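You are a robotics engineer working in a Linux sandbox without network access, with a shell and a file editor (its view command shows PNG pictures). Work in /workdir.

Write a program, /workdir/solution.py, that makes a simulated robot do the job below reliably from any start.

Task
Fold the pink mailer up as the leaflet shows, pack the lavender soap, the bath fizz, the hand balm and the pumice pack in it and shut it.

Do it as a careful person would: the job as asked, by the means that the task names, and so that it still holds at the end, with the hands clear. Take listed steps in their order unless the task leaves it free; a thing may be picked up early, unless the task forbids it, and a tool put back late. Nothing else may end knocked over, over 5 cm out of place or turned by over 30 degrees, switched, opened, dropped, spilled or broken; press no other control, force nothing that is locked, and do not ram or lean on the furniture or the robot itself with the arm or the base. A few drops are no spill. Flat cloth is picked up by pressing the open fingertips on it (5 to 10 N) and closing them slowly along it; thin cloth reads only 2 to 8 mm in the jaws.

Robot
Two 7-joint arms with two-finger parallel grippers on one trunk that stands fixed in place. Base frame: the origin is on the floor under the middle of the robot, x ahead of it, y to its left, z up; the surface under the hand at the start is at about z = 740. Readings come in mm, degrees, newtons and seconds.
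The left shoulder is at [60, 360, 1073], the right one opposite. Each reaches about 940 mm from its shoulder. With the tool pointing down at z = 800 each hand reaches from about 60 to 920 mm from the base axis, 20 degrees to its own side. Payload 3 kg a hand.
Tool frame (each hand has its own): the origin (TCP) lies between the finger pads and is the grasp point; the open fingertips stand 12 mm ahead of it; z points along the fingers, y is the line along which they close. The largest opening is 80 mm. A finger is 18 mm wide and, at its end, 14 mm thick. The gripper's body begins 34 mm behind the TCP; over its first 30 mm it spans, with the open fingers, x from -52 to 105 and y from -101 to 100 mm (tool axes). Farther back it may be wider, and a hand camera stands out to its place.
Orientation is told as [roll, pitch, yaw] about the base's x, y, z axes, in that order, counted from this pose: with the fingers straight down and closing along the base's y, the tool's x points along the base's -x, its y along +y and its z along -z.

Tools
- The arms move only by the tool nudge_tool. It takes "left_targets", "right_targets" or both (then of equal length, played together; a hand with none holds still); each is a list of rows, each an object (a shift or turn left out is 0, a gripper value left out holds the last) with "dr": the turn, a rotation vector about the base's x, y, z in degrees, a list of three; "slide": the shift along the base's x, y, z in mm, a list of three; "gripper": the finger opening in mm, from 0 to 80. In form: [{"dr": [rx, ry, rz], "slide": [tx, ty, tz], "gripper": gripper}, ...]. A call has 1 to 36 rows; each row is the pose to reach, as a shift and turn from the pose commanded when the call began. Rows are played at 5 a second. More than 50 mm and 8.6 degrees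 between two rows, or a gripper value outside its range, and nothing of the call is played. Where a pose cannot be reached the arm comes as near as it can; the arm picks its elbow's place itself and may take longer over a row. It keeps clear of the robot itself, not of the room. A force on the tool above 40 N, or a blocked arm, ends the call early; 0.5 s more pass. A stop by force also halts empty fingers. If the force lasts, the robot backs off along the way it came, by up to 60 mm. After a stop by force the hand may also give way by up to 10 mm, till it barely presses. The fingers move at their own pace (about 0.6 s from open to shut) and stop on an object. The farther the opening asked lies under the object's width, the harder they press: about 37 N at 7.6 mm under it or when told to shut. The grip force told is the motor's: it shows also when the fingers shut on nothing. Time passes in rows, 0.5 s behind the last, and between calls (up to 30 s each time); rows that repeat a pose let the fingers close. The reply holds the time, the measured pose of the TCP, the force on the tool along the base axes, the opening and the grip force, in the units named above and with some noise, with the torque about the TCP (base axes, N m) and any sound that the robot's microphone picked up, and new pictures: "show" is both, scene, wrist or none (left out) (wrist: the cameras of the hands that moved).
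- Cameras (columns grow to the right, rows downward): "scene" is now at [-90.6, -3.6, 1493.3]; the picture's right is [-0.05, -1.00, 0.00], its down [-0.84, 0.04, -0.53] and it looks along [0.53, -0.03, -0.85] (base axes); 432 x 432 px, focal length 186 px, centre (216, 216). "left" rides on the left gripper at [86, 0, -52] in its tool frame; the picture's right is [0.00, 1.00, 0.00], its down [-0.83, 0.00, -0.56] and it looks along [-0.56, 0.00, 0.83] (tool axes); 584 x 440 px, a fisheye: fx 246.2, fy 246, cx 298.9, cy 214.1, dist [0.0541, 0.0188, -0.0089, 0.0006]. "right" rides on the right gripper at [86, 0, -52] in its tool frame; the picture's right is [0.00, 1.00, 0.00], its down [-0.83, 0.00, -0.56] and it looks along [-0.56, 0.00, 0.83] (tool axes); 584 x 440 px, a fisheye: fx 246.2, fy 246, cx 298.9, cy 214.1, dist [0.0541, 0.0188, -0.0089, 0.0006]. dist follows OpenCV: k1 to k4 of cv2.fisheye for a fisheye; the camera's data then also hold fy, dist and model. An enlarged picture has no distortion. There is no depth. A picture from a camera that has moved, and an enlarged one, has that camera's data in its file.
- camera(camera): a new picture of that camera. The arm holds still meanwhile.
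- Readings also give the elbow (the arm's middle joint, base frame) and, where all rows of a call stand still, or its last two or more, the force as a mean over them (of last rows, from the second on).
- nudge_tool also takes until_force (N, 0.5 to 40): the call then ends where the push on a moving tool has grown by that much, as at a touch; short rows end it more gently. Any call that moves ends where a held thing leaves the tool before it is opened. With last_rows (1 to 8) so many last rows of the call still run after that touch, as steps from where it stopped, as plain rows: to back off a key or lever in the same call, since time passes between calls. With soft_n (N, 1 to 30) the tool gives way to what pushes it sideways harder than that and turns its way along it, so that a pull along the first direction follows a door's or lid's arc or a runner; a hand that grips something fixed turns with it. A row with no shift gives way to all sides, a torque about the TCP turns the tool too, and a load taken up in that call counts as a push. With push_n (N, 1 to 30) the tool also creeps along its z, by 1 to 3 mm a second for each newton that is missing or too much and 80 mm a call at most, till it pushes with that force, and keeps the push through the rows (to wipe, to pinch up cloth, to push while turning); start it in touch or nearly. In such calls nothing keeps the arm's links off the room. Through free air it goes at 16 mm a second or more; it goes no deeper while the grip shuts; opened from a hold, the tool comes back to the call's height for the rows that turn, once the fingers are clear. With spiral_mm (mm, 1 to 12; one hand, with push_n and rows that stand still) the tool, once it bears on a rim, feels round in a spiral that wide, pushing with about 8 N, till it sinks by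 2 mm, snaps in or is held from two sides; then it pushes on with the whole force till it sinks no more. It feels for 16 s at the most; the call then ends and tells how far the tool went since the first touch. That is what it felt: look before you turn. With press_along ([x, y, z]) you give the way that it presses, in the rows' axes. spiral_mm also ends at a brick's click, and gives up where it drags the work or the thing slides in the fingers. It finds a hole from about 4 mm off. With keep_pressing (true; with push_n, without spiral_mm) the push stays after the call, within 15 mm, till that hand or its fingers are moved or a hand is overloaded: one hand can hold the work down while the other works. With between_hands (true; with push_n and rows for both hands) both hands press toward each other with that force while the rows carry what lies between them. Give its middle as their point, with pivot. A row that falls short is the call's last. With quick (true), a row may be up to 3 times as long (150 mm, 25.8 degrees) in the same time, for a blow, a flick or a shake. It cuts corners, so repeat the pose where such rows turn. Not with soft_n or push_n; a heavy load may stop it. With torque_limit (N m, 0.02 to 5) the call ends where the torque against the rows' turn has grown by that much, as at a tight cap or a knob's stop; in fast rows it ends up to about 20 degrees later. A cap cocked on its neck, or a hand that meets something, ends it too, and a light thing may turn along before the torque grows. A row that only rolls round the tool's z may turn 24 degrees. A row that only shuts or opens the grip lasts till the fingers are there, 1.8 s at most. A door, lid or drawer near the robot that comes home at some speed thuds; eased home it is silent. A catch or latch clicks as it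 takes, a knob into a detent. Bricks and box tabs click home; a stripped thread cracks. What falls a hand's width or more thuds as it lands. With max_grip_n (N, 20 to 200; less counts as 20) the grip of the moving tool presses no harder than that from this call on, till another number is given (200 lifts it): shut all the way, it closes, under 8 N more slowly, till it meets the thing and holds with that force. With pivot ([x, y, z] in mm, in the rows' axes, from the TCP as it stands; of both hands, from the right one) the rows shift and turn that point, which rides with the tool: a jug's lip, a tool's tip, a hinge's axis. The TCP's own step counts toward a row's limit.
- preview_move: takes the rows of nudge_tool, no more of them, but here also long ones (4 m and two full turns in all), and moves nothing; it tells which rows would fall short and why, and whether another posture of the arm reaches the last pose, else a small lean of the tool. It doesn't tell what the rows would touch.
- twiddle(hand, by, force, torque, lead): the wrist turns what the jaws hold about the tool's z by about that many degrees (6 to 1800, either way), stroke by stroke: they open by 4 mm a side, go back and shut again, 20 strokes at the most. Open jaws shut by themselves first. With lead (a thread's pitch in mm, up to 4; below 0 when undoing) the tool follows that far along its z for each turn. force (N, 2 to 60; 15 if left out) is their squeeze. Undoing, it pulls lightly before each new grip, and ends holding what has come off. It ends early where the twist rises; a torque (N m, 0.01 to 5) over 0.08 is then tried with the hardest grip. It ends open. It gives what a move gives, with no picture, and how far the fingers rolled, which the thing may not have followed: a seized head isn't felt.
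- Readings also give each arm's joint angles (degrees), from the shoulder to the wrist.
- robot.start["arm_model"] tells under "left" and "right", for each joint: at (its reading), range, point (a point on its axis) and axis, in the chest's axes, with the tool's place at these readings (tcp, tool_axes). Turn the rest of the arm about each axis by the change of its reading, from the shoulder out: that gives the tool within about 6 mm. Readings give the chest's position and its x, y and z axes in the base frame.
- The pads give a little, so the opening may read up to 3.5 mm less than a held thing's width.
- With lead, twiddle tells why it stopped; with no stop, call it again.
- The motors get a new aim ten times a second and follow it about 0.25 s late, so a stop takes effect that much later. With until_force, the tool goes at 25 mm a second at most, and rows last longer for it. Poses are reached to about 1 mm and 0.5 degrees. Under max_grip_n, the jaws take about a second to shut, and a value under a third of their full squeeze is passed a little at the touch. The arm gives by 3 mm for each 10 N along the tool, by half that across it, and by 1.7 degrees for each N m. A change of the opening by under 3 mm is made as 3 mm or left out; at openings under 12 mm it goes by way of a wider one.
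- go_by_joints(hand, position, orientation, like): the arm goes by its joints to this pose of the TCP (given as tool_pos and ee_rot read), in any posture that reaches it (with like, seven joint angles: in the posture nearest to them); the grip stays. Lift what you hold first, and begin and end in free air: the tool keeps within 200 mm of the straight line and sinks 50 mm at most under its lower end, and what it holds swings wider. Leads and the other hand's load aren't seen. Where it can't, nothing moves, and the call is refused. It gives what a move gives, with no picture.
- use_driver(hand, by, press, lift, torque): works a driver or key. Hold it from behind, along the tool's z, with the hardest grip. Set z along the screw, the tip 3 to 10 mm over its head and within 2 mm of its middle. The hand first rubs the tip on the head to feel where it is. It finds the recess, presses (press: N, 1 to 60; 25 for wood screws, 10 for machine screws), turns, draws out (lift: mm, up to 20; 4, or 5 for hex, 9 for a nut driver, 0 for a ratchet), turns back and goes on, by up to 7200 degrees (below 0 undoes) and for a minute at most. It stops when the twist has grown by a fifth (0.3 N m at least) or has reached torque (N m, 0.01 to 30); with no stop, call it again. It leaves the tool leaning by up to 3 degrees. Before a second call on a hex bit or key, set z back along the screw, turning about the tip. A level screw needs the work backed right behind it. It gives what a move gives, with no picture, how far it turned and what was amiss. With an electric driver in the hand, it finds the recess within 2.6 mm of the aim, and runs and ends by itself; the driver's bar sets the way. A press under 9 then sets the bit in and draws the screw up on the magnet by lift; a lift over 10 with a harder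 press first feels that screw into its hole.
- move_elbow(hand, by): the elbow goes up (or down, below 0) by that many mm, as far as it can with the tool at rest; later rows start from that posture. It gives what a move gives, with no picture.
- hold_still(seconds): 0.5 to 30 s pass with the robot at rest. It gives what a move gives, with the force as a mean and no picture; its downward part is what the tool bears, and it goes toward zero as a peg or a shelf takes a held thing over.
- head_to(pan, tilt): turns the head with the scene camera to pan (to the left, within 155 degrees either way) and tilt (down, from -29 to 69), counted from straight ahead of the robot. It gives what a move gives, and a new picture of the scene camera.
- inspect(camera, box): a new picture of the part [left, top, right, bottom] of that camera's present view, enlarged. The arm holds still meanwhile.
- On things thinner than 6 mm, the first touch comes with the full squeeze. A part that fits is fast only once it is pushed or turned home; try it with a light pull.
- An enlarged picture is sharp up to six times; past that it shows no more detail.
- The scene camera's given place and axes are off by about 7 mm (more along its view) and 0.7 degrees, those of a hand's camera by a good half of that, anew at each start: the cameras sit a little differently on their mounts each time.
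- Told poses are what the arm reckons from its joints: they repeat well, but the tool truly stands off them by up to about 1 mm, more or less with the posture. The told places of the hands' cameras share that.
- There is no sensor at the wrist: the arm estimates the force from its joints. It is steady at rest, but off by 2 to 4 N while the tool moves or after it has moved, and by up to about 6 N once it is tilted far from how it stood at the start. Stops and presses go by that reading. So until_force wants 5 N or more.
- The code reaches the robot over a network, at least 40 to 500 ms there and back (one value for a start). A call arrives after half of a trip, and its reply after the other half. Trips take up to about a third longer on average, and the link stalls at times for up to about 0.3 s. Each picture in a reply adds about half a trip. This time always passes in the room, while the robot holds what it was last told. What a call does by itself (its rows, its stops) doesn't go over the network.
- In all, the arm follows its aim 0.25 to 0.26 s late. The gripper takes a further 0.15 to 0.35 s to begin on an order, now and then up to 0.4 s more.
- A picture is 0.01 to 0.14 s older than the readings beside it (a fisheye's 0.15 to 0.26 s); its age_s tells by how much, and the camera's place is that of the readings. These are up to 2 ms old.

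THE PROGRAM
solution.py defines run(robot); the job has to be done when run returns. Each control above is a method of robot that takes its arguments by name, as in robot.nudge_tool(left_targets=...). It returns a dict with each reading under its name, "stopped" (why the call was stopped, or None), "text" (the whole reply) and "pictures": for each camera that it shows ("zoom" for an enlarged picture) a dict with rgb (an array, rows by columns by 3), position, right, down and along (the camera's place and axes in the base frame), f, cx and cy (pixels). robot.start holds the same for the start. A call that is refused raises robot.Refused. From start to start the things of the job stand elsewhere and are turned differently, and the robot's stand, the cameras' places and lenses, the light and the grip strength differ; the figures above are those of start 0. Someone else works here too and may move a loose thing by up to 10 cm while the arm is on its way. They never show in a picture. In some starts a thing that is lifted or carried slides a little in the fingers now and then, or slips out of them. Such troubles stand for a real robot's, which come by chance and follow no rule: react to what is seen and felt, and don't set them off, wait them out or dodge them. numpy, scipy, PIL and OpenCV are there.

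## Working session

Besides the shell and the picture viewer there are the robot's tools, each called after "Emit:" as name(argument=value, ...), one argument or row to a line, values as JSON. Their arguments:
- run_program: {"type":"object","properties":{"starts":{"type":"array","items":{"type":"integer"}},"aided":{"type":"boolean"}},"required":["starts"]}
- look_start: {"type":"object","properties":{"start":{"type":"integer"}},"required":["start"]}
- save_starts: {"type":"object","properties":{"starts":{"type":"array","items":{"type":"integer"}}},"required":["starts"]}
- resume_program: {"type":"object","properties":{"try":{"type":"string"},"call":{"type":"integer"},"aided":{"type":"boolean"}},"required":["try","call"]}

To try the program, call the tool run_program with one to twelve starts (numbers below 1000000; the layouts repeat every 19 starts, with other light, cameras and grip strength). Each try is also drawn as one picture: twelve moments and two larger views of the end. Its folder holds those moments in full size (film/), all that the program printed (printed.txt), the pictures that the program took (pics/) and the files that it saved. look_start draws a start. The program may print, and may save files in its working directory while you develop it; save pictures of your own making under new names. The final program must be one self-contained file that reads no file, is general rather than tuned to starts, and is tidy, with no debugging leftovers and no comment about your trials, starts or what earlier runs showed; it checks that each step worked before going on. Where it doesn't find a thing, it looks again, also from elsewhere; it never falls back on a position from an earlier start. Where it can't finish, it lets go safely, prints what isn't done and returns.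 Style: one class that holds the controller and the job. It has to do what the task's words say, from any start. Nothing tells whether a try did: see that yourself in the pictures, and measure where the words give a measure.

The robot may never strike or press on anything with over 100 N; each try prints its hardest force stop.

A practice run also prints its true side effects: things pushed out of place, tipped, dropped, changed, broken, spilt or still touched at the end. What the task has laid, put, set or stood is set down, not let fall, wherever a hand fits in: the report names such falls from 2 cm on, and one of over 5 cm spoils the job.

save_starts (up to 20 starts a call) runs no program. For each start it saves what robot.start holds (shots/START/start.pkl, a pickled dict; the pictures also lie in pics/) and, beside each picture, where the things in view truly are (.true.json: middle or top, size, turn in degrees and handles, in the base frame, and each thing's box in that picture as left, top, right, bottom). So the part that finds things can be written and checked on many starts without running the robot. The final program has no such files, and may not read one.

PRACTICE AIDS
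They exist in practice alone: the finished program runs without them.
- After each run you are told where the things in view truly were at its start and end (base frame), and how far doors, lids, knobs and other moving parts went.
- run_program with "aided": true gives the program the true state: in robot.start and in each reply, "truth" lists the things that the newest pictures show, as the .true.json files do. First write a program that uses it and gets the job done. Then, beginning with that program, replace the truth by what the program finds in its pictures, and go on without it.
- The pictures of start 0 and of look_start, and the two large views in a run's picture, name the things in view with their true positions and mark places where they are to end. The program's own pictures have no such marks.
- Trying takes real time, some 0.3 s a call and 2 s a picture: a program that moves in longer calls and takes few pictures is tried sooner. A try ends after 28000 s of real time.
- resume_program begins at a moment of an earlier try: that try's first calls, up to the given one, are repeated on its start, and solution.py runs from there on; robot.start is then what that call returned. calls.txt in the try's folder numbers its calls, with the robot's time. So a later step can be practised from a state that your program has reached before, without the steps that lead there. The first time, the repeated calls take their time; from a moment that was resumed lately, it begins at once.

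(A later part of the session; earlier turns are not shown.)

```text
Could not raise the front and back walls: stopped in row 2 (left hand): the arm was blocked (forearm on something outside); the commanded pose is now the measured one
# f08 insist:1203 ok=0 seen 0.18 n602 cpu0.2 at[579 25 -176] err[0.0 0.0 0.0] fr=62/62(0.0) ba=19/19(0.0) HELPED
Could not raise the front and back walls: stopped in row 2 (left hand): the arm was blocked (forearm on something outside); the commanded pose is now the measured one
# f09 insist:1203 ok=0 seen 0.20 n531 cpu0.2 at[579 25 -176] err[0.0 0.0 0.0] fr=62/62(0.0) ba=19/19(0.0) HELPED
Could not raise the front and back walls: stopped in row 2 (left hand): the arm was blocked (forearm on something outside); the commanded pose is now the measured one
Not done: raise the front and back walls; turn the mailer round; fold in the first front ear; fold in the first back ear; fold up the first side; fold in the second front ear; fold in the second back ear; fold up the second side; pack the lavender soap; pack the bath fizz; pack the hand balm; pack the pumice pack; crease the wings and the tuck; shut the lid
t=182

start 14: the program ran to its end; ended at 551 s after 296 calls; force stops 0; side effects: none; picture: runs/069_start14/film.png
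truly, at the start (base frame, mm): pink mailer middle [576.0, -143.0, 741.0], turned 59.0 degrees; lavender soap middle [444.0, 363.0, 749.0], turned -24.0 degrees; pink mailer inside top [573.0, -141.0, 743.0], turned 59.0 degrees; bath fizz middle [522.0, 152.0, 749.0], turned 16.0 degrees; hand balm middle [381.0, -276.0, 749.0], turned -27.0 degrees; pumice pack middle [515.0, -481.0, 749.0], turned 13.0 degrees; pink mailer left inner wall middle [477.0, -306.0, 741.0], turned to -0.0 degrees (shut 90.0, open 0.0); pink mailer right lid wing middle [496.0, 33.0, 741.0], turned to 0.0 degrees (shut 90.0, open 0.0); pink mailer left wall top middle [493.0, -279.0, 741.0], turned to -0.0 degrees (shut 90.0, open 0.0); pink mailer left outer wall middle [510.0, -251.0, 741.0], turned to -0.0 degrees (shut 90.0, open 0.0); pink mailer right back ear middle [570.0, -1.0, 741.0], turned to 0.0 degrees (shut 90.0, open 0.0); pink mailer left back ear middle [448.0, -202.0, 741.0], turned to 0.0 degrees (shut 90.0, open 0.0); pink mailer left front ear middle [583.0, -284.0, 741.0], turned to -0.0 degrees (shut 90.0, open 0.0); pink mailer lid middle [440.0, -60.0, 741.0], turned to -0.0 degrees (shut 90.0, open 0.0); pink mailer tuck flap middle [376.0, -20.0, 741.0], turned to -0.0 degrees (shut 90.0, open 0.0); pink mailer back wall middle [508.0, -101.0, 741.0], turned to -0.0 degrees (shut 90.0, open 0.0)
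truly, at the end (base frame, mm): pink mailer middle [475.0, 7.0, 741.0], turned -91.0 degrees; pink mailer left wall top middle [477.0, 102.0, 799.0], turned to 90.6 degrees (shut 90.0, open 0.0); pink mailer right wall top middle [474.0, -88.0, 800.0], turned to 89.8 degrees (shut 90.0, open 0.0); pink mailer left outer wall middle [477.0, 105.0, 771.0], turned to 89.5 degrees (shut 90.0, open 0.0); pink mailer left inner wall middle [477.0, 98.0, 771.0], turned to 88.7 degrees (shut 90.0, open 0.0); pink mailer left lid wing middle [478.0, 91.0, 776.0], turned to 99.1 degrees (shut 90.0, open 0.0); pink mailer right outer wall middle [474.0, -92.0, 771.0], turned to 89.5 degrees (shut 90.0, open 0.0); pink mailer right inner wall middle [474.0, -84.0, 771.0], turned to 89.5 degrees (shut 90.0, open 0.0); pink mailer right lid wing middle [475.0, -75.0, 777.0], turned to 103.3 degrees (shut 90.0, open 0.0); pink mailer lid middle [476.0, 7.0, 797.0], turned to 91.5 degrees (shut 90.0, open 0.0); pink mailer front wall middle [423.0, 8.0, 770.0], turned to 89.2 degrees (shut 90.0, open 0.0); pink mailer tuck flap middle [426.0, 8.0, 769.0], turned to 88.0 degrees (shut 90.0, open 0.0); pink mailer back wall middle [526.0, 6.0, 771.0], turned to 91.2 degrees (shut 90.0, open 0.0)
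truly, parts that move: pink mailer left inner wall turns from 90 (shut) to 0 (open) degrees: -0 at the start, -0 to 103.1 on the way, 88.7 at the end; pink mailer right lid wing turns from 90 (shut) to 0 (open) degrees: 0 at the start, 0 to 172 on the way, 103.3 at the end; pink mailer left wall top turns from 90 (shut) to 0 (open) degrees: -0 at the start, -0 to 99.2 on the way, 90.6 at the end; pink mailer left outer wall turns from 90 (shut) to 0 (open) degrees: -0 at the start, -0 to 90.4 on the way, 89.5 at the end; pink mailer right back ear turns from 90 (shut) to 0 (open) degrees: 0 at the start, -6.3 to 114.6 on the way, 89.4 at the end; pink mailer left back ear turns from 90 (shut) to 0 (open) degrees: 0 at the start, -6.3 to 144.6 on the way, 89.4 at the end; pink mailer left front ear turns from 90 (shut) to 0 (open) degrees: -0 at the start, -13.9 to 162 on the way, 89.4 at the end; pink mailer lid turns from 90 (shut) to 0 (open) degrees: -0 at the start, -24.4 to 91.5 on the way, 91.5 at the end
# f22 fold_flaps:1145 ok=1 seen 0.60 n603 cpu1.2 at[479 7 -92] err[2.6 0.9 0.0] fr=89/?(0.9) ba=90/?(0.0) li=0/?(0.7) tu=85/56(0.4) wi+=111/104(0.3) wi-=98/99(0.3) HELPED
The mailer is folded, packed and shut.
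t=550

start 16: the program ran to its end; ended at 190 s after 132 calls; force stops 1, the hardest at 40 N; side effects: none; picture: runs/069_start16/film.png
truly, at the start (base frame, mm): pink mailer middle [491.0, -85.0, 741.0], turned -154.0 degrees; lavender soap middle [367.0, 335.0, 749.0], turned -147.0 degrees; pink mailer inside top [493.0, -89.0, 743.0], turned -154.0 degrees; bath fizz middle [636.0, 137.0, 749.0], turned -174.0 degrees; hand balm middle [341.0, -428.0, 749.0], turned 168.0 degrees; pumice pack middle [483.0, -463.0, 749.0], turned -64.0 degrees; pink mailer left front ear middle [562.0, 37.0, 741.0], turned to -0.0 degrees (shut 90.0, open 0.0); pink mailer front wall middle [456.0, -13.0, 741.0], turned to 0.0 degrees (shut 90.0, open 0.0); pink mailer tuck flap middle [593.0, -297.0, 741.0], turned to -0.0 degrees (shut 90.0, open 0.0); pink mailer left outer wall middle [606.0, -30.0, 741.0], turned to -0.0 degrees (shut 90.0, open 0.0); pink mailer left wall top middle [635.0, -16.0, 741.0], turned to -0.0 degrees (shut 90.0, open 0.0); pink mailer right lid wing middle [463.0, -276.0, 741.0], turned to 0.0 degrees (shut 90.0, open 0.0); pink mailer left inner wall middle [663.0, -2.0, 741.0], turned to -0.0 degrees (shut 90.0, open 0.0); pink mailer lid middle [560.0, -229.0, 741.0], turned to -0.0 degrees (shut 90.0, open 0.0); pink mailer right front ear middle [351.0, -65.0, 741.0], turned to -0.0 degrees (shut 90.0, open 0.0); pink mailer left lid wing middle [658.0, -182.0, 741.0], turned to 0.0 degrees (shut 90.0, open 0.0)
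truly, at the end (base frame, mm): pink mailer middle [439.0, 33.0, 741.0], turned -177.0 degrees; lavender soap middle [519.0, 471.0, 749.0], turned 180.0 degrees; pink mailer inside top [439.0, 29.0, 743.0], turned -177.0 degrees; bath fizz middle [611.0, 471.0, 749.0], turned -180.0 degrees; hand balm middle [611.0, -470.0, 749.0], turned -180.0 degrees; pumice pack middle [483.0, -463.0, 749.0], turned -64.0 degrees; pink mailer tuck flap middle [445.0, -73.0, 916.0], turned to 1.3 degrees (shut 90.0, open 0.0); pink mailer lid middle [443.0, -48.0, 845.0], turned to -9.2 degrees (shut 90.0, open 0.0); pink mailer right lid wing middle [335.0, -54.0, 845.0], turned to 0.1 degrees (shut 90.0, open 0.0); pink mailer left lid wing middle [551.0, -42.0, 845.0], turned to 0.0 degrees (shut 90.0, open 0.0); pink mailer back wall middle [442.0, -24.0, 770.0], turned to 78.7 degrees (shut 90.0, open 0.0); pink mailer right back ear middle [325.0, -31.0, 768.0], turned to -1.1 degrees (shut 90.0, open 0.0); pink mailer left back ear middle [559.0, -18.0, 768.0], turned to -1.2 degrees (shut 90.0, open 0.0); pink mailer right outer wall middle [311.0, 25.0, 741.0], turned to -0.0 degrees (shut 90.0, open 0.0); pink mailer right wall top middle [279.0, 24.0, 741.0], turned to 0.0 degrees (shut 90.0, open 0.0); pink mailer front wall middle [435.0, 87.0, 770.0], turned to 84.7 degrees (shut 90.0, open 0.0)
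truly, parts that move: pink mailer left front ear turns from 90 (shut) to 0 (open) degrees: -0 at the start, -13.1 to -0 on the way, -0.9 at the end; pink mailer front wall turns from 90 (shut) to 0 (open) degrees: 0 at the start, 0 to 142.2 on the way, 84.7 at the end; pink mailer tuck flap turns from 90 (shut) to 0 (open) degrees: -0 at the start, -0 to 1.7 on the way, 1.3 at the end; pink mailer left outer wall turns from 90 (shut) to 0 (open) degrees: -0 at the start, -0 to 2.8 on the way, 0.1 at the end; pink mailer left wall top turns from 90 (shut) to 0 (open) degrees: -0 at the start, -0 to -0 on the way, 0 at the end; pink mailer right lid wing turns from 90 (shut) to 0 (open) degrees: 0 at the start, 0 to 0.1 on the way, 0.1 at the end; pink mailer left inner wall turns from 90 (shut) to 0 (open) degrees: -0 at the start, -0 to -0 on the way, 0 at the end; pink mailer lid turns from 90 (shut) to 0 (open) degrees: -0 at the start, -23.8 to 9.3 on the way, -9.2 at the end
Could not raise the front and back walls: the right hand could not reach its pose
Could not raise the front and back walls: the back wall is in the way
Could not raise the front and back walls: the back wall is in the way
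Could not raise the front and back walls: the back wall is in the way
Not done: raise the front and back walls; turn the mailer round; fold in the first front ear; fold in the first back ear; fold up the first side; fold in the second front ear; fold in the second back ear; fold up the second side; pack the lavender soap; pack the bath fizz; pack the hand balm; pack the pumice pack; crease the wings and the tuck; shut the lid
t=190
```

```bash
cd /workdir; for s in 2 3; do echo "=========== $s"; awk '/^== 2/{p=1} p{print} /FAILED raise/{c++; if(c==1) exit}' runs/069_start$s/log.txt | cut -c1-260; done
```

```text
=========== 2
== 2 lay the card out call 82 t=109
route -1 [486 47 122] [470 59 151] [455 70 180]
 83 t113 lay_out:852 L[137 116 100.3] F[1 -0 -1] w0 R[-141 122 99.7] F[-2 3 -1] w0 box[1 0 0 -0]  
# f05 lay_out:853 ok=1 seen 0.68 n555 cpu0.2 at[486 48 122] err[0.7 -0.3 0.2] 
 87 t116 lay_out:855 L[137 115 7.5] F[2 1 0] w0 R[-141 121 7.2] F[-0 1 -0] w0 box[1 0 0 -0]  
 88 t118 lay_out:857 L[138 115 0.5] F[-0 -1 -1] w0 box[1 0 0 -0]  TOUCH
 89 t119 lay_out:858 L[138 115 1.7] F[-0 1 -2] w0 box[1 0 0 -0]  
 90 t121 lay_out:857 R[-141 122 0.5] F[-0 2 2] w0 box[1 0 0 -0]  TOUCH
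 91 t122 lay_out:858 R[-141 121 2.1] F[-1 2 0] w0 box[1 0 0 -0]  
 92 t124 lay_out:859 L[128 113 1.6] F[-0 -2 -2] w0 R[-132 118 1.8] F[-1 2 -1] w0 box[1 0 0 -0]  
 93 t130 lay_out:860 L[7 190 1.7] F[-0 -0 -1] w0 R[-135 -35 1.6] F[-2 3 0] w0 box[35 18 1 57]  
 94 t131 lay_out:861 L[9 199 60.2] F[0 1 -1] w0 R[-142 -41 60.4] F[-2 1 -1] w0 box[35 18 1 57]  
 95 t134 home:414 L[25 -260 279.6] F[-2 -1 -2] w0 R[26 400 279.3] F[1 0 -0] w0 box[3 3 1 -1]  
# f06 lay_out:864 ok=1 seen 0.93 n574 cpu0.2 at[453 67 179] err[0.6 -0.2 0.3] 
== 3 raise the front and back walls call 98 t=134
 99 t139 prise_front:884 R[-10 189 170.0] F[-1 3 0] w80 q3=-80 L[-28 -137 168.2] F[0 -2 -0] w0 box[-1 -0 1 0]  
# f07 prise_front:885 ok=1 seen 0.87 n599 cpu0.2 at[453 67 179] err[1.2 0.1 0.3] 
103 t145 prise_front:888 R[-10 69 14.7] F[0 2 -0] w80 q3=-139 L[-28 -132 8.0] F[2 -1 -1] w0 box[-1 0 1 0]  
104 t147 prise_front:890 L[-28 -131 0.2] F[0 -1 1] w0 box[-1 0 1 0]  NOTE stopped in row 8 (left hand): the force on the tool passed its limit at 40 N (the readings are from after the stop); the commanded pose is now the measured one
    q [37 23 -7 151 26 7 3] [164 -49 -139 131 -70 5 -7]
105 t148 prise_front:891 L[-28 -132 1.3] F[-0 -0 0] w0 box[-1 0 1 0]  
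106 t151 prise_front:892 R[-10 69 7.4] F[-0 1 -1] w80 q3=-133 box[-1 1 1 0]  TOUCH
107 t152 prise_front:893 R[-10 69 6.9] F[-2 4 17] w80 q3=-132 box[-1 1 1 0]  
108 t154 prise_front:894 L[-28 -122 0.4] F[-1 -9 -0] w0 box[-1 1 1 0]  
109 t162 prise_front:895 L[-28 -40 107.1] F[0 -0 2] w0 q3=78 box[-1 21 41 0] ba=51 fr=10 ou+=3 
110 t163 prise_front:895 L[-28 -33 110.6] F[1 -1 2] w0 q3=79 box[-1 24 43 0] ba=54 fr=9 ou+=3 
111 t166 prise_front:896 L[-28 -162 63.0] F[-2 0 1] w0 box[-0 4 18 0] ba=20 fr=5 ou+=3 ou-=3 
112 t170 prise_front:898 L[-28 -88 21.8] F[-2 1 0] w0 box[-0 -1 19 0] ba=20 fr=5 ou+=3 
113 t172 prise_front:899 L[-28 -30 103.1] F[-1 -2 0] w0 q3=70 box[-1 18 44 0] ba=55 fr=6 ou+=3 
114 t174 prise_front:900 L[-28 -80 40.1] F[-0 -1 2] w0 box[-0 1 23 0] ba=25 fr=6 ou+=3 
115 t178 prise_front:901 R[-10 3 59.2] F[1 3 -0] w80 q3=-120 box[-1 3 22 -0] fr=5 ba=24 
116 t182 prise_front:903 R[-10 2 7.4] F[-2 -2 18] w80 q3=-120 L[-28 -89 25.2] F[-0 -3 -2] w0 box[-1 -2 1 -0] fr=47 ba=15 
117 t185 pin_front:917 L[-28 -24 30.1] F[-1 -5 6] w0 box[-1 2 0 -0] fr=136 ba=14 
118 t187 pin_front:918 L[-28 -22 28.1] F[-1 -3 7] w0 box[-1 3 0 -0] fr=138 ba=16 fe+=-7 fe-=-7 TOUCH
119 t188 pin_front:920 L[-27 -22 24.1] F[0 -1 17] w0 box[-1 3 0 -0] fr=142 ba=15 fe+=-14 fe-=-14 
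120 t191 pin_front:921 R[-11 200 129.0] F[-1 2 -0] w80 q3=-100 box[-1 3 0 -0] fr=142 fe+=-13 ba=17 fe-=-13 
121 t194 raise_back:936 R[-14 246 43.5] F[-0 2 -1] w0 q3=-120 box[-0 1 0 -0] fr=142 fe+=-13 ba=18 fe-=-13 
122 t197 raise_back:937 R[-14 128 177.8] F[-2 4 -2] w0 q3=-110 box[-0 2 0 -0] fr=142 fe+=-13 li=9 ba=62 fe-=-13 
123 t200 raise_back:938 R[-13 70 60.6] F[-0 6 6] w10 q3=-121 box[-0 2 0 0] fr=140 ba=74 li=57 fe+=-10 NOTE stopped in row 12 (right hand): the force on the tool passed its limit at 44 N (the readings are from after the stop); the commanded pose is now the meas
    q [-37 50 55 151 6 -8 -91] [137 -69 -121 135 -94 14 -3]
124 t202 raise_back:938 L[-26 -25 23.0] F[-0 -5 14] w0 box[1 1 0 -1] fr=142 ba=75 li=57 fe+=-11 
125 t203 raise_back:938 R[-13 65 61.4] F[-0 5 6] w0 q3=-120 box[2 2 0 -1] fr=140 ba=79 li=55 fe+=-9 NOTE stopped in row 2 (right hand): the force on the tool passed its limit at 46 N (the readings are from after the stop); the commanded pose is now the measure
    q [-37 50 55 151 5 -9 -92] [138 -70 -120 134 -94 15 -3]
126 t205 raise_back:938 L[-25 -25 23.2] F[5 -4 13] w0 box[2 2 0 -1] fr=142 ba=78 li=56 fe+=-10 
127 t206 raise_back:938 R[-13 64 62.2] F[-2 5 5] w0 q3=-120 box[2 2 0 -1] fr=139 ba=80 li=56 fe+=-8 NOTE stopped in row 2 (right hand): the force on the tool passed its limit at 47 N (the readings are from after the stop); the commanded pose is now the measure
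    q [-37 50 55 151 5 -9 -92] [138 -70 -120 134 -94 15 -3]
!! FAILED raise the front and back walls RuntimeError('stopped in row 2 (right hand): the force on the tool passed its limit at 47 N (the readings are from after the stop); the commanded pose is now the measured one')
=========== 3
== 2 lay the card out call 49 t=69
route 1 [476 -19 -61] [476 -44 -30] [477 -70 -0]
 50 t74 lay_out:852 L[-141 120 101.2] F[-1 0 1] w0 R[138 114 100.4] F[-3 1 -1] w0 box[-0 -0 0 0]  
# f04 lay_out:853 ok=1 seen 0.82 n466 cpu0.2 at[476 -18 -60] err[1.1 0.3 -0.3] 
 54 t76 lay_out:855 L[-142 121 7.1] F[-1 1 2] w0 R[138 114 7.4] F[-2 0 -0] w0 box[-0 -1 0 0]  
 55 t78 lay_out:857 L[-141 121 0.8] F[-1 1 2] w0 box[-0 -1 0 0]  TOUCH
 56 t79 lay_out:858 L[-141 120 2.3] F[-1 1 2] w0 box[-0 -1 0 0]  
 57 t82 lay_out:857 R[138 114 1.1] F[-1 0 0] w0 box[-0 -1 0 0]  TOUCH
 58 t83 lay_out:858 R[138 114 2.4] F[-1 -0 -1] w0 box[-0 -1 0 0]  
 59 t85 lay_out:859 L[-133 119 2.4] F[-2 2 2] w0 R[129 112 2.4] F[-1 -1 -1] w0 box[-0 -1 0 0]  
 60 t90 lay_out:860 L[-124 -82 1.7] F[-2 2 0] w0 R[8 149 2.4] F[-1 -0 -1] w0 box[43 -23 1 59]  
 61 t92 lay_out:861 L[-130 -89 60.7] F[0 2 0] w0 R[10 158 60.6] F[-2 1 -0] w0 box[43 -23 1 59]  
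 62 t95 home:414 L[-47 400 279.3] F[1 0 2] w0 R[-47 -259 278.9] F[-1 0 -2] w0 box[0 3 1 -2]  
  tidied left [5 -29 0 153 0 55 4]
# f05 lay_out:864 ok=1 seen 0.88 n617 cpu0.2 at[478 -68 -2] err[1.0 -0.5 -0.0] 
== 3 raise the front and back walls call 66 t=97
 67 t102 prise_front:884 L[-10 190 169.8] F[-1 2 2] w80 R[-28 -137 167.5] F[-1 1 0] w0 box[-1 0 1 0]  
# f06 prise_front:885 ok=1 seen 0.85 n601 cpu0.2 at[478 -67 -2] err[0.9 -0.2 -0.1] 
 71 t107 prise_front:888 L[-10 68 14.7] F[-0 -1 1] w80 R[-29 -132 7.7] F[-1 1 0] w0 box[-1 0 1 0]  
 72 t109 prise_front:890 R[-28 -132 0.7] F[-1 1 -0] w0 box[-1 0 1 0]  TOUCH
 73 t110 prise_front:891 R[-28 -132 1.9] F[-1 0 -1] w0 box[-1 0 1 0]  
 74 t112 prise_front:892 L[-9 71 7.7] F[-1 1 1] w80 box[-1 0 0 0]  TOUCH
 75 t113 prise_front:893 L[-9 70 7.4] F[-5 2 17] w80 box[-1 0 1 0]  
 76 t115 prise_front:894 R[-29 -121 0.9] F[-1 -5 0] w0 box[-1 0 1 0]  
 77 t123 prise_front:895 R[-28 -40 107.9] F[-1 -0 0] w0 box[0 22 41 0] ba=52 fr=8 ou-=3 
 78 t124 prise_front:895 R[-28 -34 111.4] F[2 -2 -1] w0 box[0 24 43 -0] ba=54 fr=8 ou-=3 
 79 t127 prise_front:896 R[-29 -163 63.4] F[0 2 -1] w0 box[0 4 18 0] ba=20 fr=4 ou-=3 ou+=3 
 80 t131 prise_front:898 R[-28 -88 22.0] F[2 -0 -0] w0 box[0 -1 19 0] ba=20 fr=4 ou-=3 
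 81 t134 prise_front:899 R[-29 -29 103.7] F[1 -1 -1] w0 box[0 19 44 -0] ba=56 fr=4 ou-=3 
 82 t136 prise_front:900 R[-28 -80 40.4] F[1 -0 -0] w0 box[0 0 23 0] ba=25 fr=4 
 83 t139 prise_front:901 L[-11 2 59.5] F[0 2 1] w80 box[-2 1 23 -0] fr=4 ba=25 
 84 t143 prise_front:903 L[-10 1 7.8] F[-2 -1 21] w80 R[-29 -89 26.0] F[1 -1 -5] w0 box[-1 -4 1 -1] fr=48 ba=15 
 85 t145 pin_front:917 R[-27 -79 38.3] F[2 -1 0] w0 box[-1 7 2 -2] fr=53 ba=17 NOTE stopped in row 5 (left hand): the force on the tool passed its limit at 40 N (the readings are from after the stop); the commanded pose is now the measured one
    q [43 36 4 120 72 17 -115] [-51 51 51 149 -46 -0 -53]
 86 t146 pin_front:917 L[-9 6 8.9] F[-1 4 6] w80 box[-2 7 2 -3] fr=51 ba=17 NOTE stopped in row 4 (left hand): the force on the tool passed its limit at 40 N (the readings are from after the stop); the commanded pose is now the measured one
    q [43 36 4 120 72 17 -115] [-51 51 51 149 -46 -0 -53]
!! FAILED raise the front and back walls RuntimeError('stopped in row 4 (left hand): the force on the tool passed its limit at 40 N (the readings are from after the stop); the commanded pose is now the measured one')
```

```bash
cd /workdir; for s in 5 13 16; do echo "=========== $s"; awk '/^== 3/{p=1} p{print} /FAILED raise/{c++; if(c==1) exit}' runs/069_start$s/log.txt | cut -c1-260; done
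```

```text
=========== 5
== 3 raise the front and back walls call 87 t=99
 88 t103 prise_front:884 L[-10 190 169.7] F[-4 1 -1] w80 R[-29 -137 167.9] F[0 -1 -0] w0 box[1 2 1 -0]  
# f07 prise_front:885 ok=1 seen 0.87 n600 cpu0.2 at[476 -78 3] err[-0.0 -1.3 0.0] 
 92 t107 prise_front:888 L[-10 70 14.2] F[-4 -1 -1] w80 R[-28 -132 7.7] F[1 0 -2] w0 box[0 1 1 -0]  
 93 t109 prise_front:890 R[-28 -131 0.5] F[1 -1 -1] w0 box[0 1 1 -0]  TOUCH
 94 t110 prise_front:891 R[-28 -132 1.9] F[1 -0 -1] w0 box[0 1 1 -0]  
 95 t112 prise_front:892 L[-10 70 7.1] F[-4 1 1] w80 box[0 1 1 -0]  TOUCH
 96 t113 prise_front:893 L[-10 70 6.8] F[-7 2 17] w80 box[0 1 1 -0]  
 97 t115 prise_front:894 R[-29 -121 0.9] F[1 -5 0] w0 box[0 1 1 -0]  
 98 t123 prise_front:895 R[-29 -40 107.2] F[-2 -1 0] w0 box[1 23 41 -0] ba=52 fr=6 ou-=3 ou+=3 
 99 t123 prise_front:895 R[-29 -34 111.1] F[-1 -1 2] w0 q3=70 box[1 26 43 0] ba=55 fr=6 ou-=3 ou+=3 
100 t126 prise_front:896 R[-28 -162 63.2] F[-1 -0 -1] w0 box[1 5 18 0] ba=19 ou-=3 ou+=3 
101 t130 prise_front:898 R[-29 -88 22.1] F[1 1 0] w0 box[1 1 19 0] ba=21 ou-=3 
102 t132 prise_front:899 R[-29 -30 103.4] F[-1 -2 -0] w0 q3=71 box[1 20 44 0] ba=56 ou-=3 
103 t134 prise_front:900 R[-28 -80 40.8] F[1 -2 1] w0 box[1 2 24 0] ba=26 
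104 t138 prise_front:901 L[-10 3 59.6] F[-2 3 -2] w80 box[-0 4 23 -0] ba=26 
105 t142 prise_front:903 L[-9 2 7.6] F[-2 -3 16] w80 R[-29 -89 26.3] F[1 -2 -1] w0 box[1 1 1 -0] fr=45 ba=16 
106 t145 pin_front:917 R[-28 -29 36.4] F[-1 -1 2] w0 box[1 11 0 -1] fr=116 ba=17 NOTE stopped in row 11 (left hand): the arm was blocked (hand on something outside); the commanded pose is now the measured one
    q [40 37 9 120 73 12 -111] [-41 47 58 149 10 -1 -97]
!! FAILED raise the front and back walls RuntimeError('stopped in row 11 (left hand): the arm was blocked (hand on something outside); the commanded pose is now the measured one')
=========== 13
== 3 raise the front and back walls call 65 t=82
 66 t86 prise_front:884 R[-10 190 169.4] F[2 -0 -1] w80 L[-28 -137 167.6] F[0 -0 -1] w0 box[2 -1 1 0]  
# f06 prise_front:885 ok=1 seen 0.88 n600 cpu0.2 at[574 66 -179] err[-0.9 -1.0 -0.0] 
 70 t90 prise_front:888 R[-10 69 14.0] F[-1 0 1] w80 L[-29 -132 7.4] F[-0 -1 -1] w0 box[1 -1 1 -0]  
 71 t92 prise_front:890 L[-28 -131 0.5] F[-1 0 -0] w0 box[1 -1 1 -0]  TOUCH
 72 t93 prise_front:891 L[-28 -132 1.9] F[-0 1 -1] w0 box[1 -1 1 -0]  
 73 t96 prise_front:892 R[-10 70 7.3] F[1 0 0] w80 box[1 -1 1 -0]  TOUCH
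 74 t97 prise_front:893 R[-9 70 7.0] F[-3 2 15] w80 box[1 -1 1 -0]  
 75 t98 prise_front:894 L[-28 -122 0.8] F[-1 -9 0] w0 box[1 -1 1 -0]  
 76 t106 prise_front:895 L[-28 -40 107.3] F[0 -3 -2] w0 box[3 22 42 0] ba=52 fr=6 
 77 t107 prise_front:895 L[-29 -33 110.8] F[0 -3 -1] w0 box[3 24 43 0] ba=55 fr=5 
 78 t110 prise_front:896 L[-29 -162 63.1] F[-1 2 -1] w0 box[3 4 19 0] ba=20 
 79 t114 prise_front:898 L[-28 -88 22.4] F[-0 -1 -1] w0 box[3 -1 20 0] ba=22 
 80 t116 prise_front:899 L[-28 -29 103.4] F[0 -1 -2] w0 box[3 20 44 0] ba=57 
 81 t119 prise_front:900 L[-28 -79 40.7] F[-1 0 -2] w0 box[3 1 24 0] ba=26 
 82 t122 prise_front:901 R[-10 3 60.2] F[1 1 -2] w80 box[2 2 23 -0] ba=26 
 83 t126 prise_front:903 R[-9 2 8.3] F[0 -3 19] w80 L[-28 -89 25.3] F[2 -0 -4] w0 box[3 -2 2 -0] fr=44 ba=17 
 84 t129 pin_front:917 L[-28 -33 37.0] F[-0 -0 -1] w0 box[4 28 1 -3] fr=87 ba=18 NOTE stopped in row 11 (right hand): the force on the tool passed its limit at 40 N (the readings are from after the stop); the commanded pose is now the measured one
    q [-32 48 52 133 17 7 -98] [60 47 -24 105 76 37 -112]
 85 t131 pin_front:917 R[-9 5 7.1] F[-1 -0 16] w80 box[4 30 0 -2] fr=82 ba=18 
 86 t132 pin_front:917 L[-28 -24 29.2] F[-0 -4 2] w0 box[4 30 0 -2] fr=98 ba=18 
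 87 t135 pin_front:918 L[-28 -25 8.4] F[-2 -7 8] w0 box[4 32 0 -2] fr=95 ba=18 
!! FAILED raise the front and back walls RuntimeError('the front wall did not come up')
=========== 16
== 3 raise the front and back walls call 65 t=76
 66 t80 prise_front:884 R[-10 190 169.9] F[-0 -1 -0] w80 L[-28 -137 167.8] F[-1 -0 1] w0 box[-1 1 1 0]  
# f06 prise_front:885 ok=1 seen 0.83 n600 cpu0.2 at[437 67 -179] err[1.1 0.2 0.1] 
 70 t84 prise_front:888 R[-9 70 13.6] F[0 -1 -0] w80 L[-28 -132 8.0] F[-0 -0 -0] w0 box[-1 0 1 0]  
 71 t86 prise_front:890 L[-28 -132 0.6] F[-0 -1 1] w0 box[-1 0 1 0]  TOUCH
 72 t87 prise_front:891 L[-28 -132 2.1] F[-2 0 1] w0 box[-1 0 1 0]  
 73 t89 prise_front:892 R[-9 70 7.3] F[-1 -0 1] w80 box[-1 0 1 0]  TOUCH
 74 t90 prise_front:893 R[-9 70 6.8] F[-3 0 18] w80 box[-1 0 1 0]  
 75 t92 prise_front:894 L[-28 -121 0.9] F[-2 -9 2] w0 box[-1 1 1 0]  
 76 t100 prise_front:895 L[-28 -40 108.1] F[1 -3 -1] w0 q3=72 box[0 23 41 0] ba=52 fr=7 ou+=3 ou-=3 
 77 t100 prise_front:895 L[-28 -33 110.7] F[-0 -2 -2] w0 q3=72 box[0 25 43 0] ba=55 fr=6 ou+=3 ou-=3 
 78 t103 prise_front:896 L[-28 -162 62.7] F[1 1 -0] w0 box[0 5 18 0] ba=19 ou+=3 ou-=3 
 79 t107 prise_front:898 L[-28 -87 22.8] F[2 1 -0] w0 box[0 0 19 0] ba=21 fr=3 ou+=3 
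 80 t109 prise_front:899 L[-28 -29 103.5] F[2 -1 -3] w0 box[0 20 44 0] ba=56 fr=3 ou+=3 
 81 t111 prise_front:900 L[-28 -79 40.7] F[1 2 -2] w0 box[0 2 23 1] ba=26 fr=3 ou+=3 
 82 t115 prise_front:901 R[-10 3 59.5] F[-2 -0 0] w80 box[-1 3 23 0] fr=3 ba=25 
 83 t119 prise_front:903 R[-9 3 6.9] F[-2 -4 19] w80 L[-28 -89 26.2] F[1 -1 -3] w0 box[-1 -1 0 -1] fr=48 ba=14 
 84 t120 pin_front:917 L[-29 -76 39.7] F[1 -1 -2] w0 box[0 6 4 -1] fr=56 ba=17 NOTE stopped in row 5 (right hand): the force on the tool passed its limit at 40 N (the readings are from after the stop); the commanded pose is now the measured one
    q [-49 47 49 156 -41 -6 -57] [91 44 -42 125 100 40 -120]
 85 t122 pin_front:917 R[-8 6 6.8] F[1 -0 24] w80 box[0 6 0 -1] fr=63 ba=15 
 86 t124 pin_front:917 L[-27 -23 29.6] F[1 -2 3] w0 box[0 6 0 -1] fr=134 ba=15 
 87 t126 pin_front:918 L[-27 -22 25.2] F[2 -2 6] w0 box[0 8 0 -1] fr=137 ba=16 fe+=-4 fe-=-4 TOUCH
 88 t127 pin_front:920 L[-27 -22 21.4] F[1 0 16] w0 box[0 8 0 -1] fr=141 ba=16 fe+=-13 fe-=-13 
 89 t130 pin_front:921 R[-10 200 129.4] F[-2 -0 0] w80 q3=-71 box[0 8 0 -1] fr=142 fe+=-13 ba=16 fe-=-13 
 90 t132 raise_back:936 R[-14 245 43.2] F[-2 -0 0] w0 q3=-115 box[0 6 0 -1] fr=142 fe+=-12 ba=20 fe-=-12 
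 91 t135 raise_back:937 R[-14 127 178.6] F[-1 1 -1] w0 q3=-91 box[0 6 0 -1] fr=142 fe+=-12 li=9 ba=64 fe-=-12 
 92 t138 raise_back:938 R[-14 64 43.9] F[-2 3 0] w0 q3=-117 box[0 6 0 -1] fr=142 ba=92 fe+=-12 
 93 t143 raise_back:939 R[-15 29 38.4] F[-7 10 5] w0 q3=-113 box[0 6 0 -1] ba=132 fr=142 li=-7 fe+=-12 
 94 t144 raise_back:940 R[-13 25 36.8] F[-0 5 6] w0 q3=-112 box[2 4 0 -1] ba=135 fr=140 li=-12 fe+=-9 TOUCH
 95 t146 raise_back:941 R[-13 22 32.5] F[-1 1 24] w0 q3=-112 box[2 4 0 -1] ba=140 fr=140 li=-21 fe+=-8 be+=-6 be-=-6 
 97 t155 raise_back:943 R[-17 224 113.5] F[-2 -0 -0] w0 q3=-99 box[1 7 0 -1] fr=138 fe+=-5 ba=80 li=-9 fe-=-5 
 98 t159 raise_walls:950 L[0 -215 166.6] F[-0 0 0] w0 q3=105 box[2 27 0 -3] li=-9 ba=79 fr=85 
 99 t161 home:414 L[-0 -239 185.4] F[1 1 1] w0 q3=112 R[-16 222 125.9] F[-2 1 -0] w0 q3=-100 box[2 12 0 -3] li=-9 ba=79 fr=85 NOTE right hand out of reach, approached as far as the arm can: row 2 (row 2: joint 6, 7 at its end (1 is at the shoulder); short by 2
    q [-110 34 112 157 -36 43 -40] [128 -48 -100 132 136 -32 -208]
!! FAILED raise the front and back walls RuntimeError('the right hand could not reach its pose')
```

```bash
cd /workdir; for r in runs/061_start* runs/069_start*; do echo "== $r $(grep -m1 '^route' $r/log.txt)"; awk '/^== 3/{p=1} p&&/pin_front/{print prev; print; getline; print; exit} {prev=$0}' $r/log.txt | cut -c1-190; done
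```

```text
== runs/061_start0 route -1 [570 52 107] [555 61 144] [541 70 180]
 92 t148 prise_front:865 R[-9 2 8.1] F[-1 -2 17] w80 L[-28 -89 25.5] F[1 -1 -4] w0 box[1 -1 2 -0] fr=44 ba=18 
 93 t151 pin_front:879 L[-28 -23 30.2] F[-2 -3 4] w0 box[1 3 0 -0] fr=135 ba=15 
 94 t153 pin_front:880 L[-27 -22 28.2] F[-1 0 6] w0 box[2 6 0 -0] fr=136 ba=16 fe+=-3 fe-=-3 TOUCH
== runs/061_start1 route -1 [459 -13 -99] [367 28 -140] [455 70 -180]
 84 t120 prise_front:865 R[-8 3 7.5] F[1 -4 20] w80 L[-28 -89 26.1] F[-2 -4 -5] w0 box[0 -0 1 -0] fr=46 ba=15 
 85 t121 pin_front:879 L[-28 -90 27.8] F[1 -3 0] w0 box[0 5 3 -0] fr=38 ba=16 NOTE stopped in row 2 (right hand): the force on the tool passed its limit at 40 N (the readings are from after 
    q [-51 48 48 156 -35 -7 -65] [41 35 10 123 75 13 -117]
== runs/061_start10 route -1 [341 -81 -103] [388 -6 -142] [435 70 -180]
119 t180 prise_front:865 R[-9 2 6.8] F[-1 -5 18] w80 L[-28 -90 25.7] F[-3 -4 -5] w0 box[1 -1 0 -0] fr=48 ba=14 
120 t183 pin_front:879 L[-28 -24 29.7] F[-4 -4 5] w0 box[1 2 0 -0] fr=136 ba=14 
121 t184 pin_front:880 L[-27 -22 27.1] F[-4 -3 4] w0 box[2 4 0 -0] fr=138 ba=15 fe+=-7 fe-=-7 TOUCH
== runs/061_start13 route -1 [584 14 -122] [578 42 -151] [573 70 -180]
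 83 t128 prise_front:865 R[-9 2 7.8] F[1 -2 18] w80 L[-28 -89 25.9] F[-0 -1 -3] w0 box[2 -2 1 -0] fr=46 ba=16 
 84 t132 pin_front:879 L[-27 -23 30.3] F[-1 -5 3] w0 box[2 3 0 -0] fr=135 ba=14 
 85 t134 pin_front:880 L[-26 -22 28.7] F[-1 -1 5] w0 box[3 7 0 -0] fr=134 ba=16 TOUCH
== runs/061_start14 route 1 [577 -143 59] [516 -106 29] [455 -70 0]
 83 t140 prise_front:865 L[-9 2 7.8] F[-1 -2 18] w80 R[-28 -89 25.9] F[-1 -0 -5] w0 box[-1 -4 2 0] fr=48 ba=15 
 84 t143 pin_front:879 R[-28 -24 29.9] F[-2 -7 4] w0 box[-1 -0 0 -0] fr=137 ba=14 fe-=-4 fe+=-4 
 85 t145 pin_front:880 R[-27 -22 29.1] F[1 -1 4] w0 box[-1 2 0 -0] fr=138 ba=15 fe-=-6 fe+=-6 TOUCH
== runs/061_start16 route -1 [491 -85 -154] [403 -8 -167] [435 70 -180]
 93 t129 prise_front:865 R[-10 3 6.9] F[-2 -3 18] w80 q3=-120 L[-28 -89 25.5] F[2 -0 -4] w0 box[-2 0 1 -1] fr=47 ba=14 
 94 t132 pin_front:879 L[-28 -23 30.2] F[-0 -5 4] w0 box[-2 3 0 -1] fr=136 ba=14 
 95 t133 pin_front:880 L[-27 -22 27.9] F[-0 -1 5] w0 box[-1 5 0 -0] fr=137 ba=15 fe+=-5 fe-=-5 TOUCH
== runs/061_start18 route 1 [392 55 -87] [323 -68 -70] [435 -70 0]
 94 t136 prise_front:865 L[-9 3 6.9] F[-2 -3 20] w80 R[-28 -89 26.2] F[-2 -1 -3] w0 box[0 -1 1 -0] fr=48 ba=14 
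 95 t139 pin_front:879 R[-28 -23 30.8] F[-2 -3 5] w0 box[0 2 0 -0] fr=135 ba=14 
 96 t140 pin_front:880 R[-28 -22 28.2] F[-3 -2 5] w0 box[0 3 0 -0] fr=138 ba=15 fe-=-6 fe+=-6 TOUCH
== runs/061_start2 route -1 [486 47 122] [470 59 151] [455 70 180]
 92 t156 prise_front:865 R[-9 3 8.0] F[-3 -0 19] w80 L[-28 -90 25.6] F[1 -3 -3] w0 box[-0 -4 2 -0] fr=48 ba=15 
 93 t157 pin_front:879 L[-28 -81 37.9] F[0 -1 2] w0 box[-0 5 3 -2] fr=52 ba=17 NOTE stopped in row 5 (right hand): the force on the tool passed its limit at 40 N (the readings are from after
    q [-57 56 52 149 -67 5 -40] [75 38 -27 122 93 30 -120]
== runs/061_start3 route 1 [476 -19 -60] [477 -44 -30] [477 -70 0]
 84 t141 prise_front:865 L[-9 2 7.7] F[-1 -1 22] w80 R[-28 -90 26.1] F[2 0 -4] w0 box[-0 -3 1 -0] fr=48 ba=14 
 85 t144 pin_front:879 R[-28 -24 30.4] F[-0 -6 3] w0 box[0 0 0 -0] fr=136 ba=14 fe-=-3 fe+=-3 
 86 t146 pin_front:880 R[-28 -22 30.0] F[-0 0 6] w0 box[0 3 0 -1] fr=136 ba=15 fe-=-4 fe+=-4 TOUCH
== runs/061_start4 route -1 [485 15 -156] [400 43 -156] [435 70 -180]
 94 t156 prise_front:865 R[-9 2 7.2] F[1 -4 20] w80 L[-28 -88 26.4] F[1 -0 -3] w0 box[1 -2 0 -0] fr=50 ba=14 
 95 t159 pin_front:879 L[-28 -24 30.4] F[-1 -3 5] w0 box[1 1 0 -0] fr=136 ba=14 fe+=-3 fe-=-3 
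 96 t160 pin_front:880 L[-28 -22 29.6] F[-1 -0 5] w0 box[1 4 0 -0] fr=136 ba=15 fe+=-4 fe-=-4 TOUCH
== runs/061_start5 route 1 [631 35 66] [548 -17 33] [465 -70 0]
 92 t133 prise_front:865 L[-9 2 6.9] F[-2 -2 18] w80 R[-27 -89 25.1] F[-2 -1 -3] w0 box[1 -0 1 -0] fr=46 ba=15 
 93 t136 pin_front:879 R[-26 -24 30.1] F[4 -2 4] w0 box[1 3 0 -0] fr=135 ba=15 
 94 t138 pin_front:880 R[-26 -22 27.0] F[2 -0 6] w0 box[2 6 0 -1] fr=137 ba=16 fe-=-5 fe+=-5 TOUCH
== runs/061_start8 route 1 [511 27 -34] [483 -22 -17] [455 -70 0]
 92 t136 prise_front:865 L[-10 2 9.1] F[-0 -3 18] w80 R[-29 -89 25.9] F[-0 -1 -2] w0 box[-2 -2 3 -0] fr=44 ba=17 
 93 t138 pin_front:879 R[-28 -81 38.0] F[-0 -2 1] w0 box[-2 6 3 -2] fr=50 ba=17 NOTE stopped in row 5 (left hand): the force on the tool passed its limit at 40 N (the readings are from after
    q [54 35 -6 122 82 20 -119] [-51 50 50 152 -48 -3 -52]
== runs/069_start0 route -1 [570 52 107] [555 61 144] [541 70 180]
 92 t145 prise_front:903 R[-9 1 8.6] F[-2 -2 20] w80 L[-28 -90 25.4] F[-1 -1 -3] w0 box[-0 -3 3 -0] fr=45 ba=18 
 93 t148 pin_front:917 L[-27 -24 30.5] F[2 -2 3] w0 box[1 2 0 -0] fr=135 ba=15 
 94 t150 pin_front:918 L[-27 -22 27.7] F[-0 -2 4] w0 box[1 5 0 -1] fr=136 ba=16 fe+=-4 fe-=-4 TOUCH
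== runs/069_start1 route -1 [459 -14 -99] [367 28 -140] [455 70 -180]
 84 t128 prise_front:903 R[-8 3 7.3] F[-0 -4 19] w80 L[-28 -90 26.2] F[1 -4 -4] w0 box[1 -0 1 -0] fr=47 ba=14 
 85 t131 pin_front:917 L[-28 -23 30.7] F[0 -7 6] w0 box[1 3 0 -0] fr=135 ba=14 
 86 t133 pin_front:918 L[-27 -22 28.4] F[-1 -3 7] w0 box[1 5 0 -0] fr=137 ba=15 fe+=-5 fe-=-5 TOUCH
== runs/069_start13 route -1 [584 14 -122] [578 42 -151] [573 70 -180]
 83 t126 prise_front:903 R[-9 2 8.3] F[0 -3 19] w80 L[-28 -89 25.3] F[2 -0 -4] w0 box[3 -2 2 -0] fr=44 ba=17 
 84 t129 pin_front:917 L[-28 -33 37.0] F[-0 -0 -1] w0 box[4 28 1 -3] fr=87 ba=18 NOTE stopped in row 11 (right hand): the force on the tool passed its limit at 40 N (the readings are from af
    q [-32 48 52 133 17 7 -98] [60 47 -24 105 76 37 -112]
== runs/069_start14 route 1 [577 -143 59] [516 -106 29] [455 -70 -0]
 83 t136 prise_front:903 L[-10 2 8.2] F[-1 -3 18] w80 R[-29 -89 26.4] F[-0 -1 -4] w0 box[-2 -4 2 -0] fr=48 ba=16 
 84 t139 pin_front:917 R[-28 -25 30.5] F[-0 -4 2] w0 box[-2 -0 0 -0] fr=136 ba=14 fe-=-3 fe+=-3 
 85 t141 pin_front:918 R[-27 -22 29.5] F[1 -1 7] w0 box[-1 2 0 -0] fr=137 ba=15 fe-=-6 fe+=-6 TOUCH
== runs/069_start16 route -1 [491 -85 -154] [403 -8 -167] [435 70 -180]
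 83 t119 prise_front:903 R[-9 3 6.9] F[-2 -4 19] w80 L[-28 -89 26.2] F[1 -1 -3] w0 box[-1 -1 0 -1] fr=48 ba=14 
 84 t120 pin_front:917 L[-29 -76 39.7] F[1 -1 -2] w0 box[0 6 4 -1] fr=56 ba=17 NOTE stopped in row 5 (right hand): the force on the tool passed its limit at 40 N (the readings are from after
    q [-49 47 49 156 -41 -6 -57] [91 44 -42 125 100 40 -120]
== runs/069_start2 route -1 [486 47 122] [470 59 151] [455 70 180]
116 t182 prise_front:903 R[-10 2 7.4] F[-2 -2 18] w80 q3=-120 L[-28 -89 25.2] F[-0 -3 -2] w0 box[-1 -2 1 -0] fr=47 ba=15 
117 t185 pin_front:917 L[-28 -24 30.1] F[-1 -5 6] w0 box[-1 2 0 -0] fr=136 ba=14 
118 t187 pin_front:918 L[-28 -22 28.1] F[-1 -3 7] w0 box[-1 3 0 -0] fr=138 ba=16 fe+=-7 fe-=-7 TOUCH
== runs/069_start3 route 1 [476 -19 -61] [476 -44 -30] [477 -70 -0]
 84 t143 prise_front:903 L[-10 1 7.8] F[-2 -1 21] w80 R[-29 -89 26.0] F[1 -1 -5] w0 box[-1 -4 1 -1] fr=48 ba=15 
 85 t145 pin_front:917 R[-27 -79 38.3] F[2 -1 0] w0 box[-1 7 2 -2] fr=53 ba=17 NOTE stopped in row 5 (left hand): the force on the tool passed its limit at 40 N (the readings are from after 
    q [43 36 4 120 72 17 -115] [-51 51 51 149 -46 -0 -53]
== runs/069_start5 route 1 [631 35 66] [548 -17 33] [465 -70 0]
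105 t142 prise_front:903 L[-9 2 7.6] F[-2 -3 16] w80 R[-29 -89 26.3] F[1 -2 -1] w0 box[1 1 1 -0] fr=45 ba=16 
106 t145 pin_front:917 R[-28 -29 36.4] F[-1 -1 2] w0 box[1 11 0 -1] fr=116 ba=17 NOTE stopped in row 11 (left hand): the arm was blocked (hand on something outside); the commanded pose is no
    q [40 37 9 120 73 12 -111] [-41 47 58 149 10 -1 -97]
== runs/069_start6 route -1 [508 133 100] [500 101 140] [493 70 180]
 93 t145 prise_front:903 R[-9 3 7.6] F[-2 -2 20] w80 L[-28 -89 25.9] F[0 -1 -3] w0 box[1 -1 1 -0] fr=46 ba=16 
 94 t148 pin_front:917 L[-28 -23 30.3] F[-0 -2 6] w0 box[1 2 0 -0] fr=136 ba=15 
 95 t149 pin_front:918 L[-28 -23 28.0] F[0 -1 4] w0 box[1 3 0 -0] fr=138 ba=15 fe+=-7 fe-=-7 TOUCH
== runs/069_start7 route -1 [642 56 116] [563 63 148] [485 70 180]
 93 t162 prise_front:903 R[-9 1 8.7] F[-0 -7 20] w80 L[-29 -89 25.8] F[3 -5 -4] w0 box[0 -5 3 0] fr=45 ba=19 
 94 t165 pin_front:917 L[-27 -24 30.1] F[2 -8 7] w0 box[1 1 0 0] fr=136 ba=14 fe+=-3 fe-=-3 
 95 t167 pin_front:918 L[-27 -22 28.7] F[2 -3 8] w0 box[1 4 0 -0] fr=137 ba=16 fe+=-5 fe-=-5 TOUCH
== runs/069_start8 route 1 [511 27 -34] [483 -21 -17] [455 -70 0]
 92 t136 prise_front:903 L[-9 2 7.6] F[0 -5 20] w80 R[-28 -89 26.3] F[-2 -1 -2] w0 box[-1 -2 1 -0] fr=49 ba=15 
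 93 t139 pin_front:917 R[-27 -24 30.5] F[-2 -4 5] w0 box[-1 3 0 -0] fr=135 ba=15 
 94 t141 pin_front:918 R[-27 -22 28.2] F[-1 -1 9] w0 box[-1 4 0 -0] fr=136 ba=16 fe-=-5 fe+=-5 TOUCH
== runs/069_start9 route -1 [453 72 -116] [454 71 -167] [455 70 -180]
 92 t140 prise_front:903 R[-9 2 7.2] F[-2 -3 21] w80 L[-28 -89 25.6] F[1 -2 -5] w0 box[1 -3 2 0] fr=48 ba=16 
 93 t142 pin_front:917 L[-28 -24 30.2] F[2 -7 3] w0 box[1 0 0 0] fr=137 ba=14 fe+=-5 fe-=-5 
 94 t144 pin_front:918 L[-27 -22 29.6] F[1 -2 6] w0 box[1 3 0 -0] fr=138 ba=15 fe+=-6 fe-=-6 TOUCH
```

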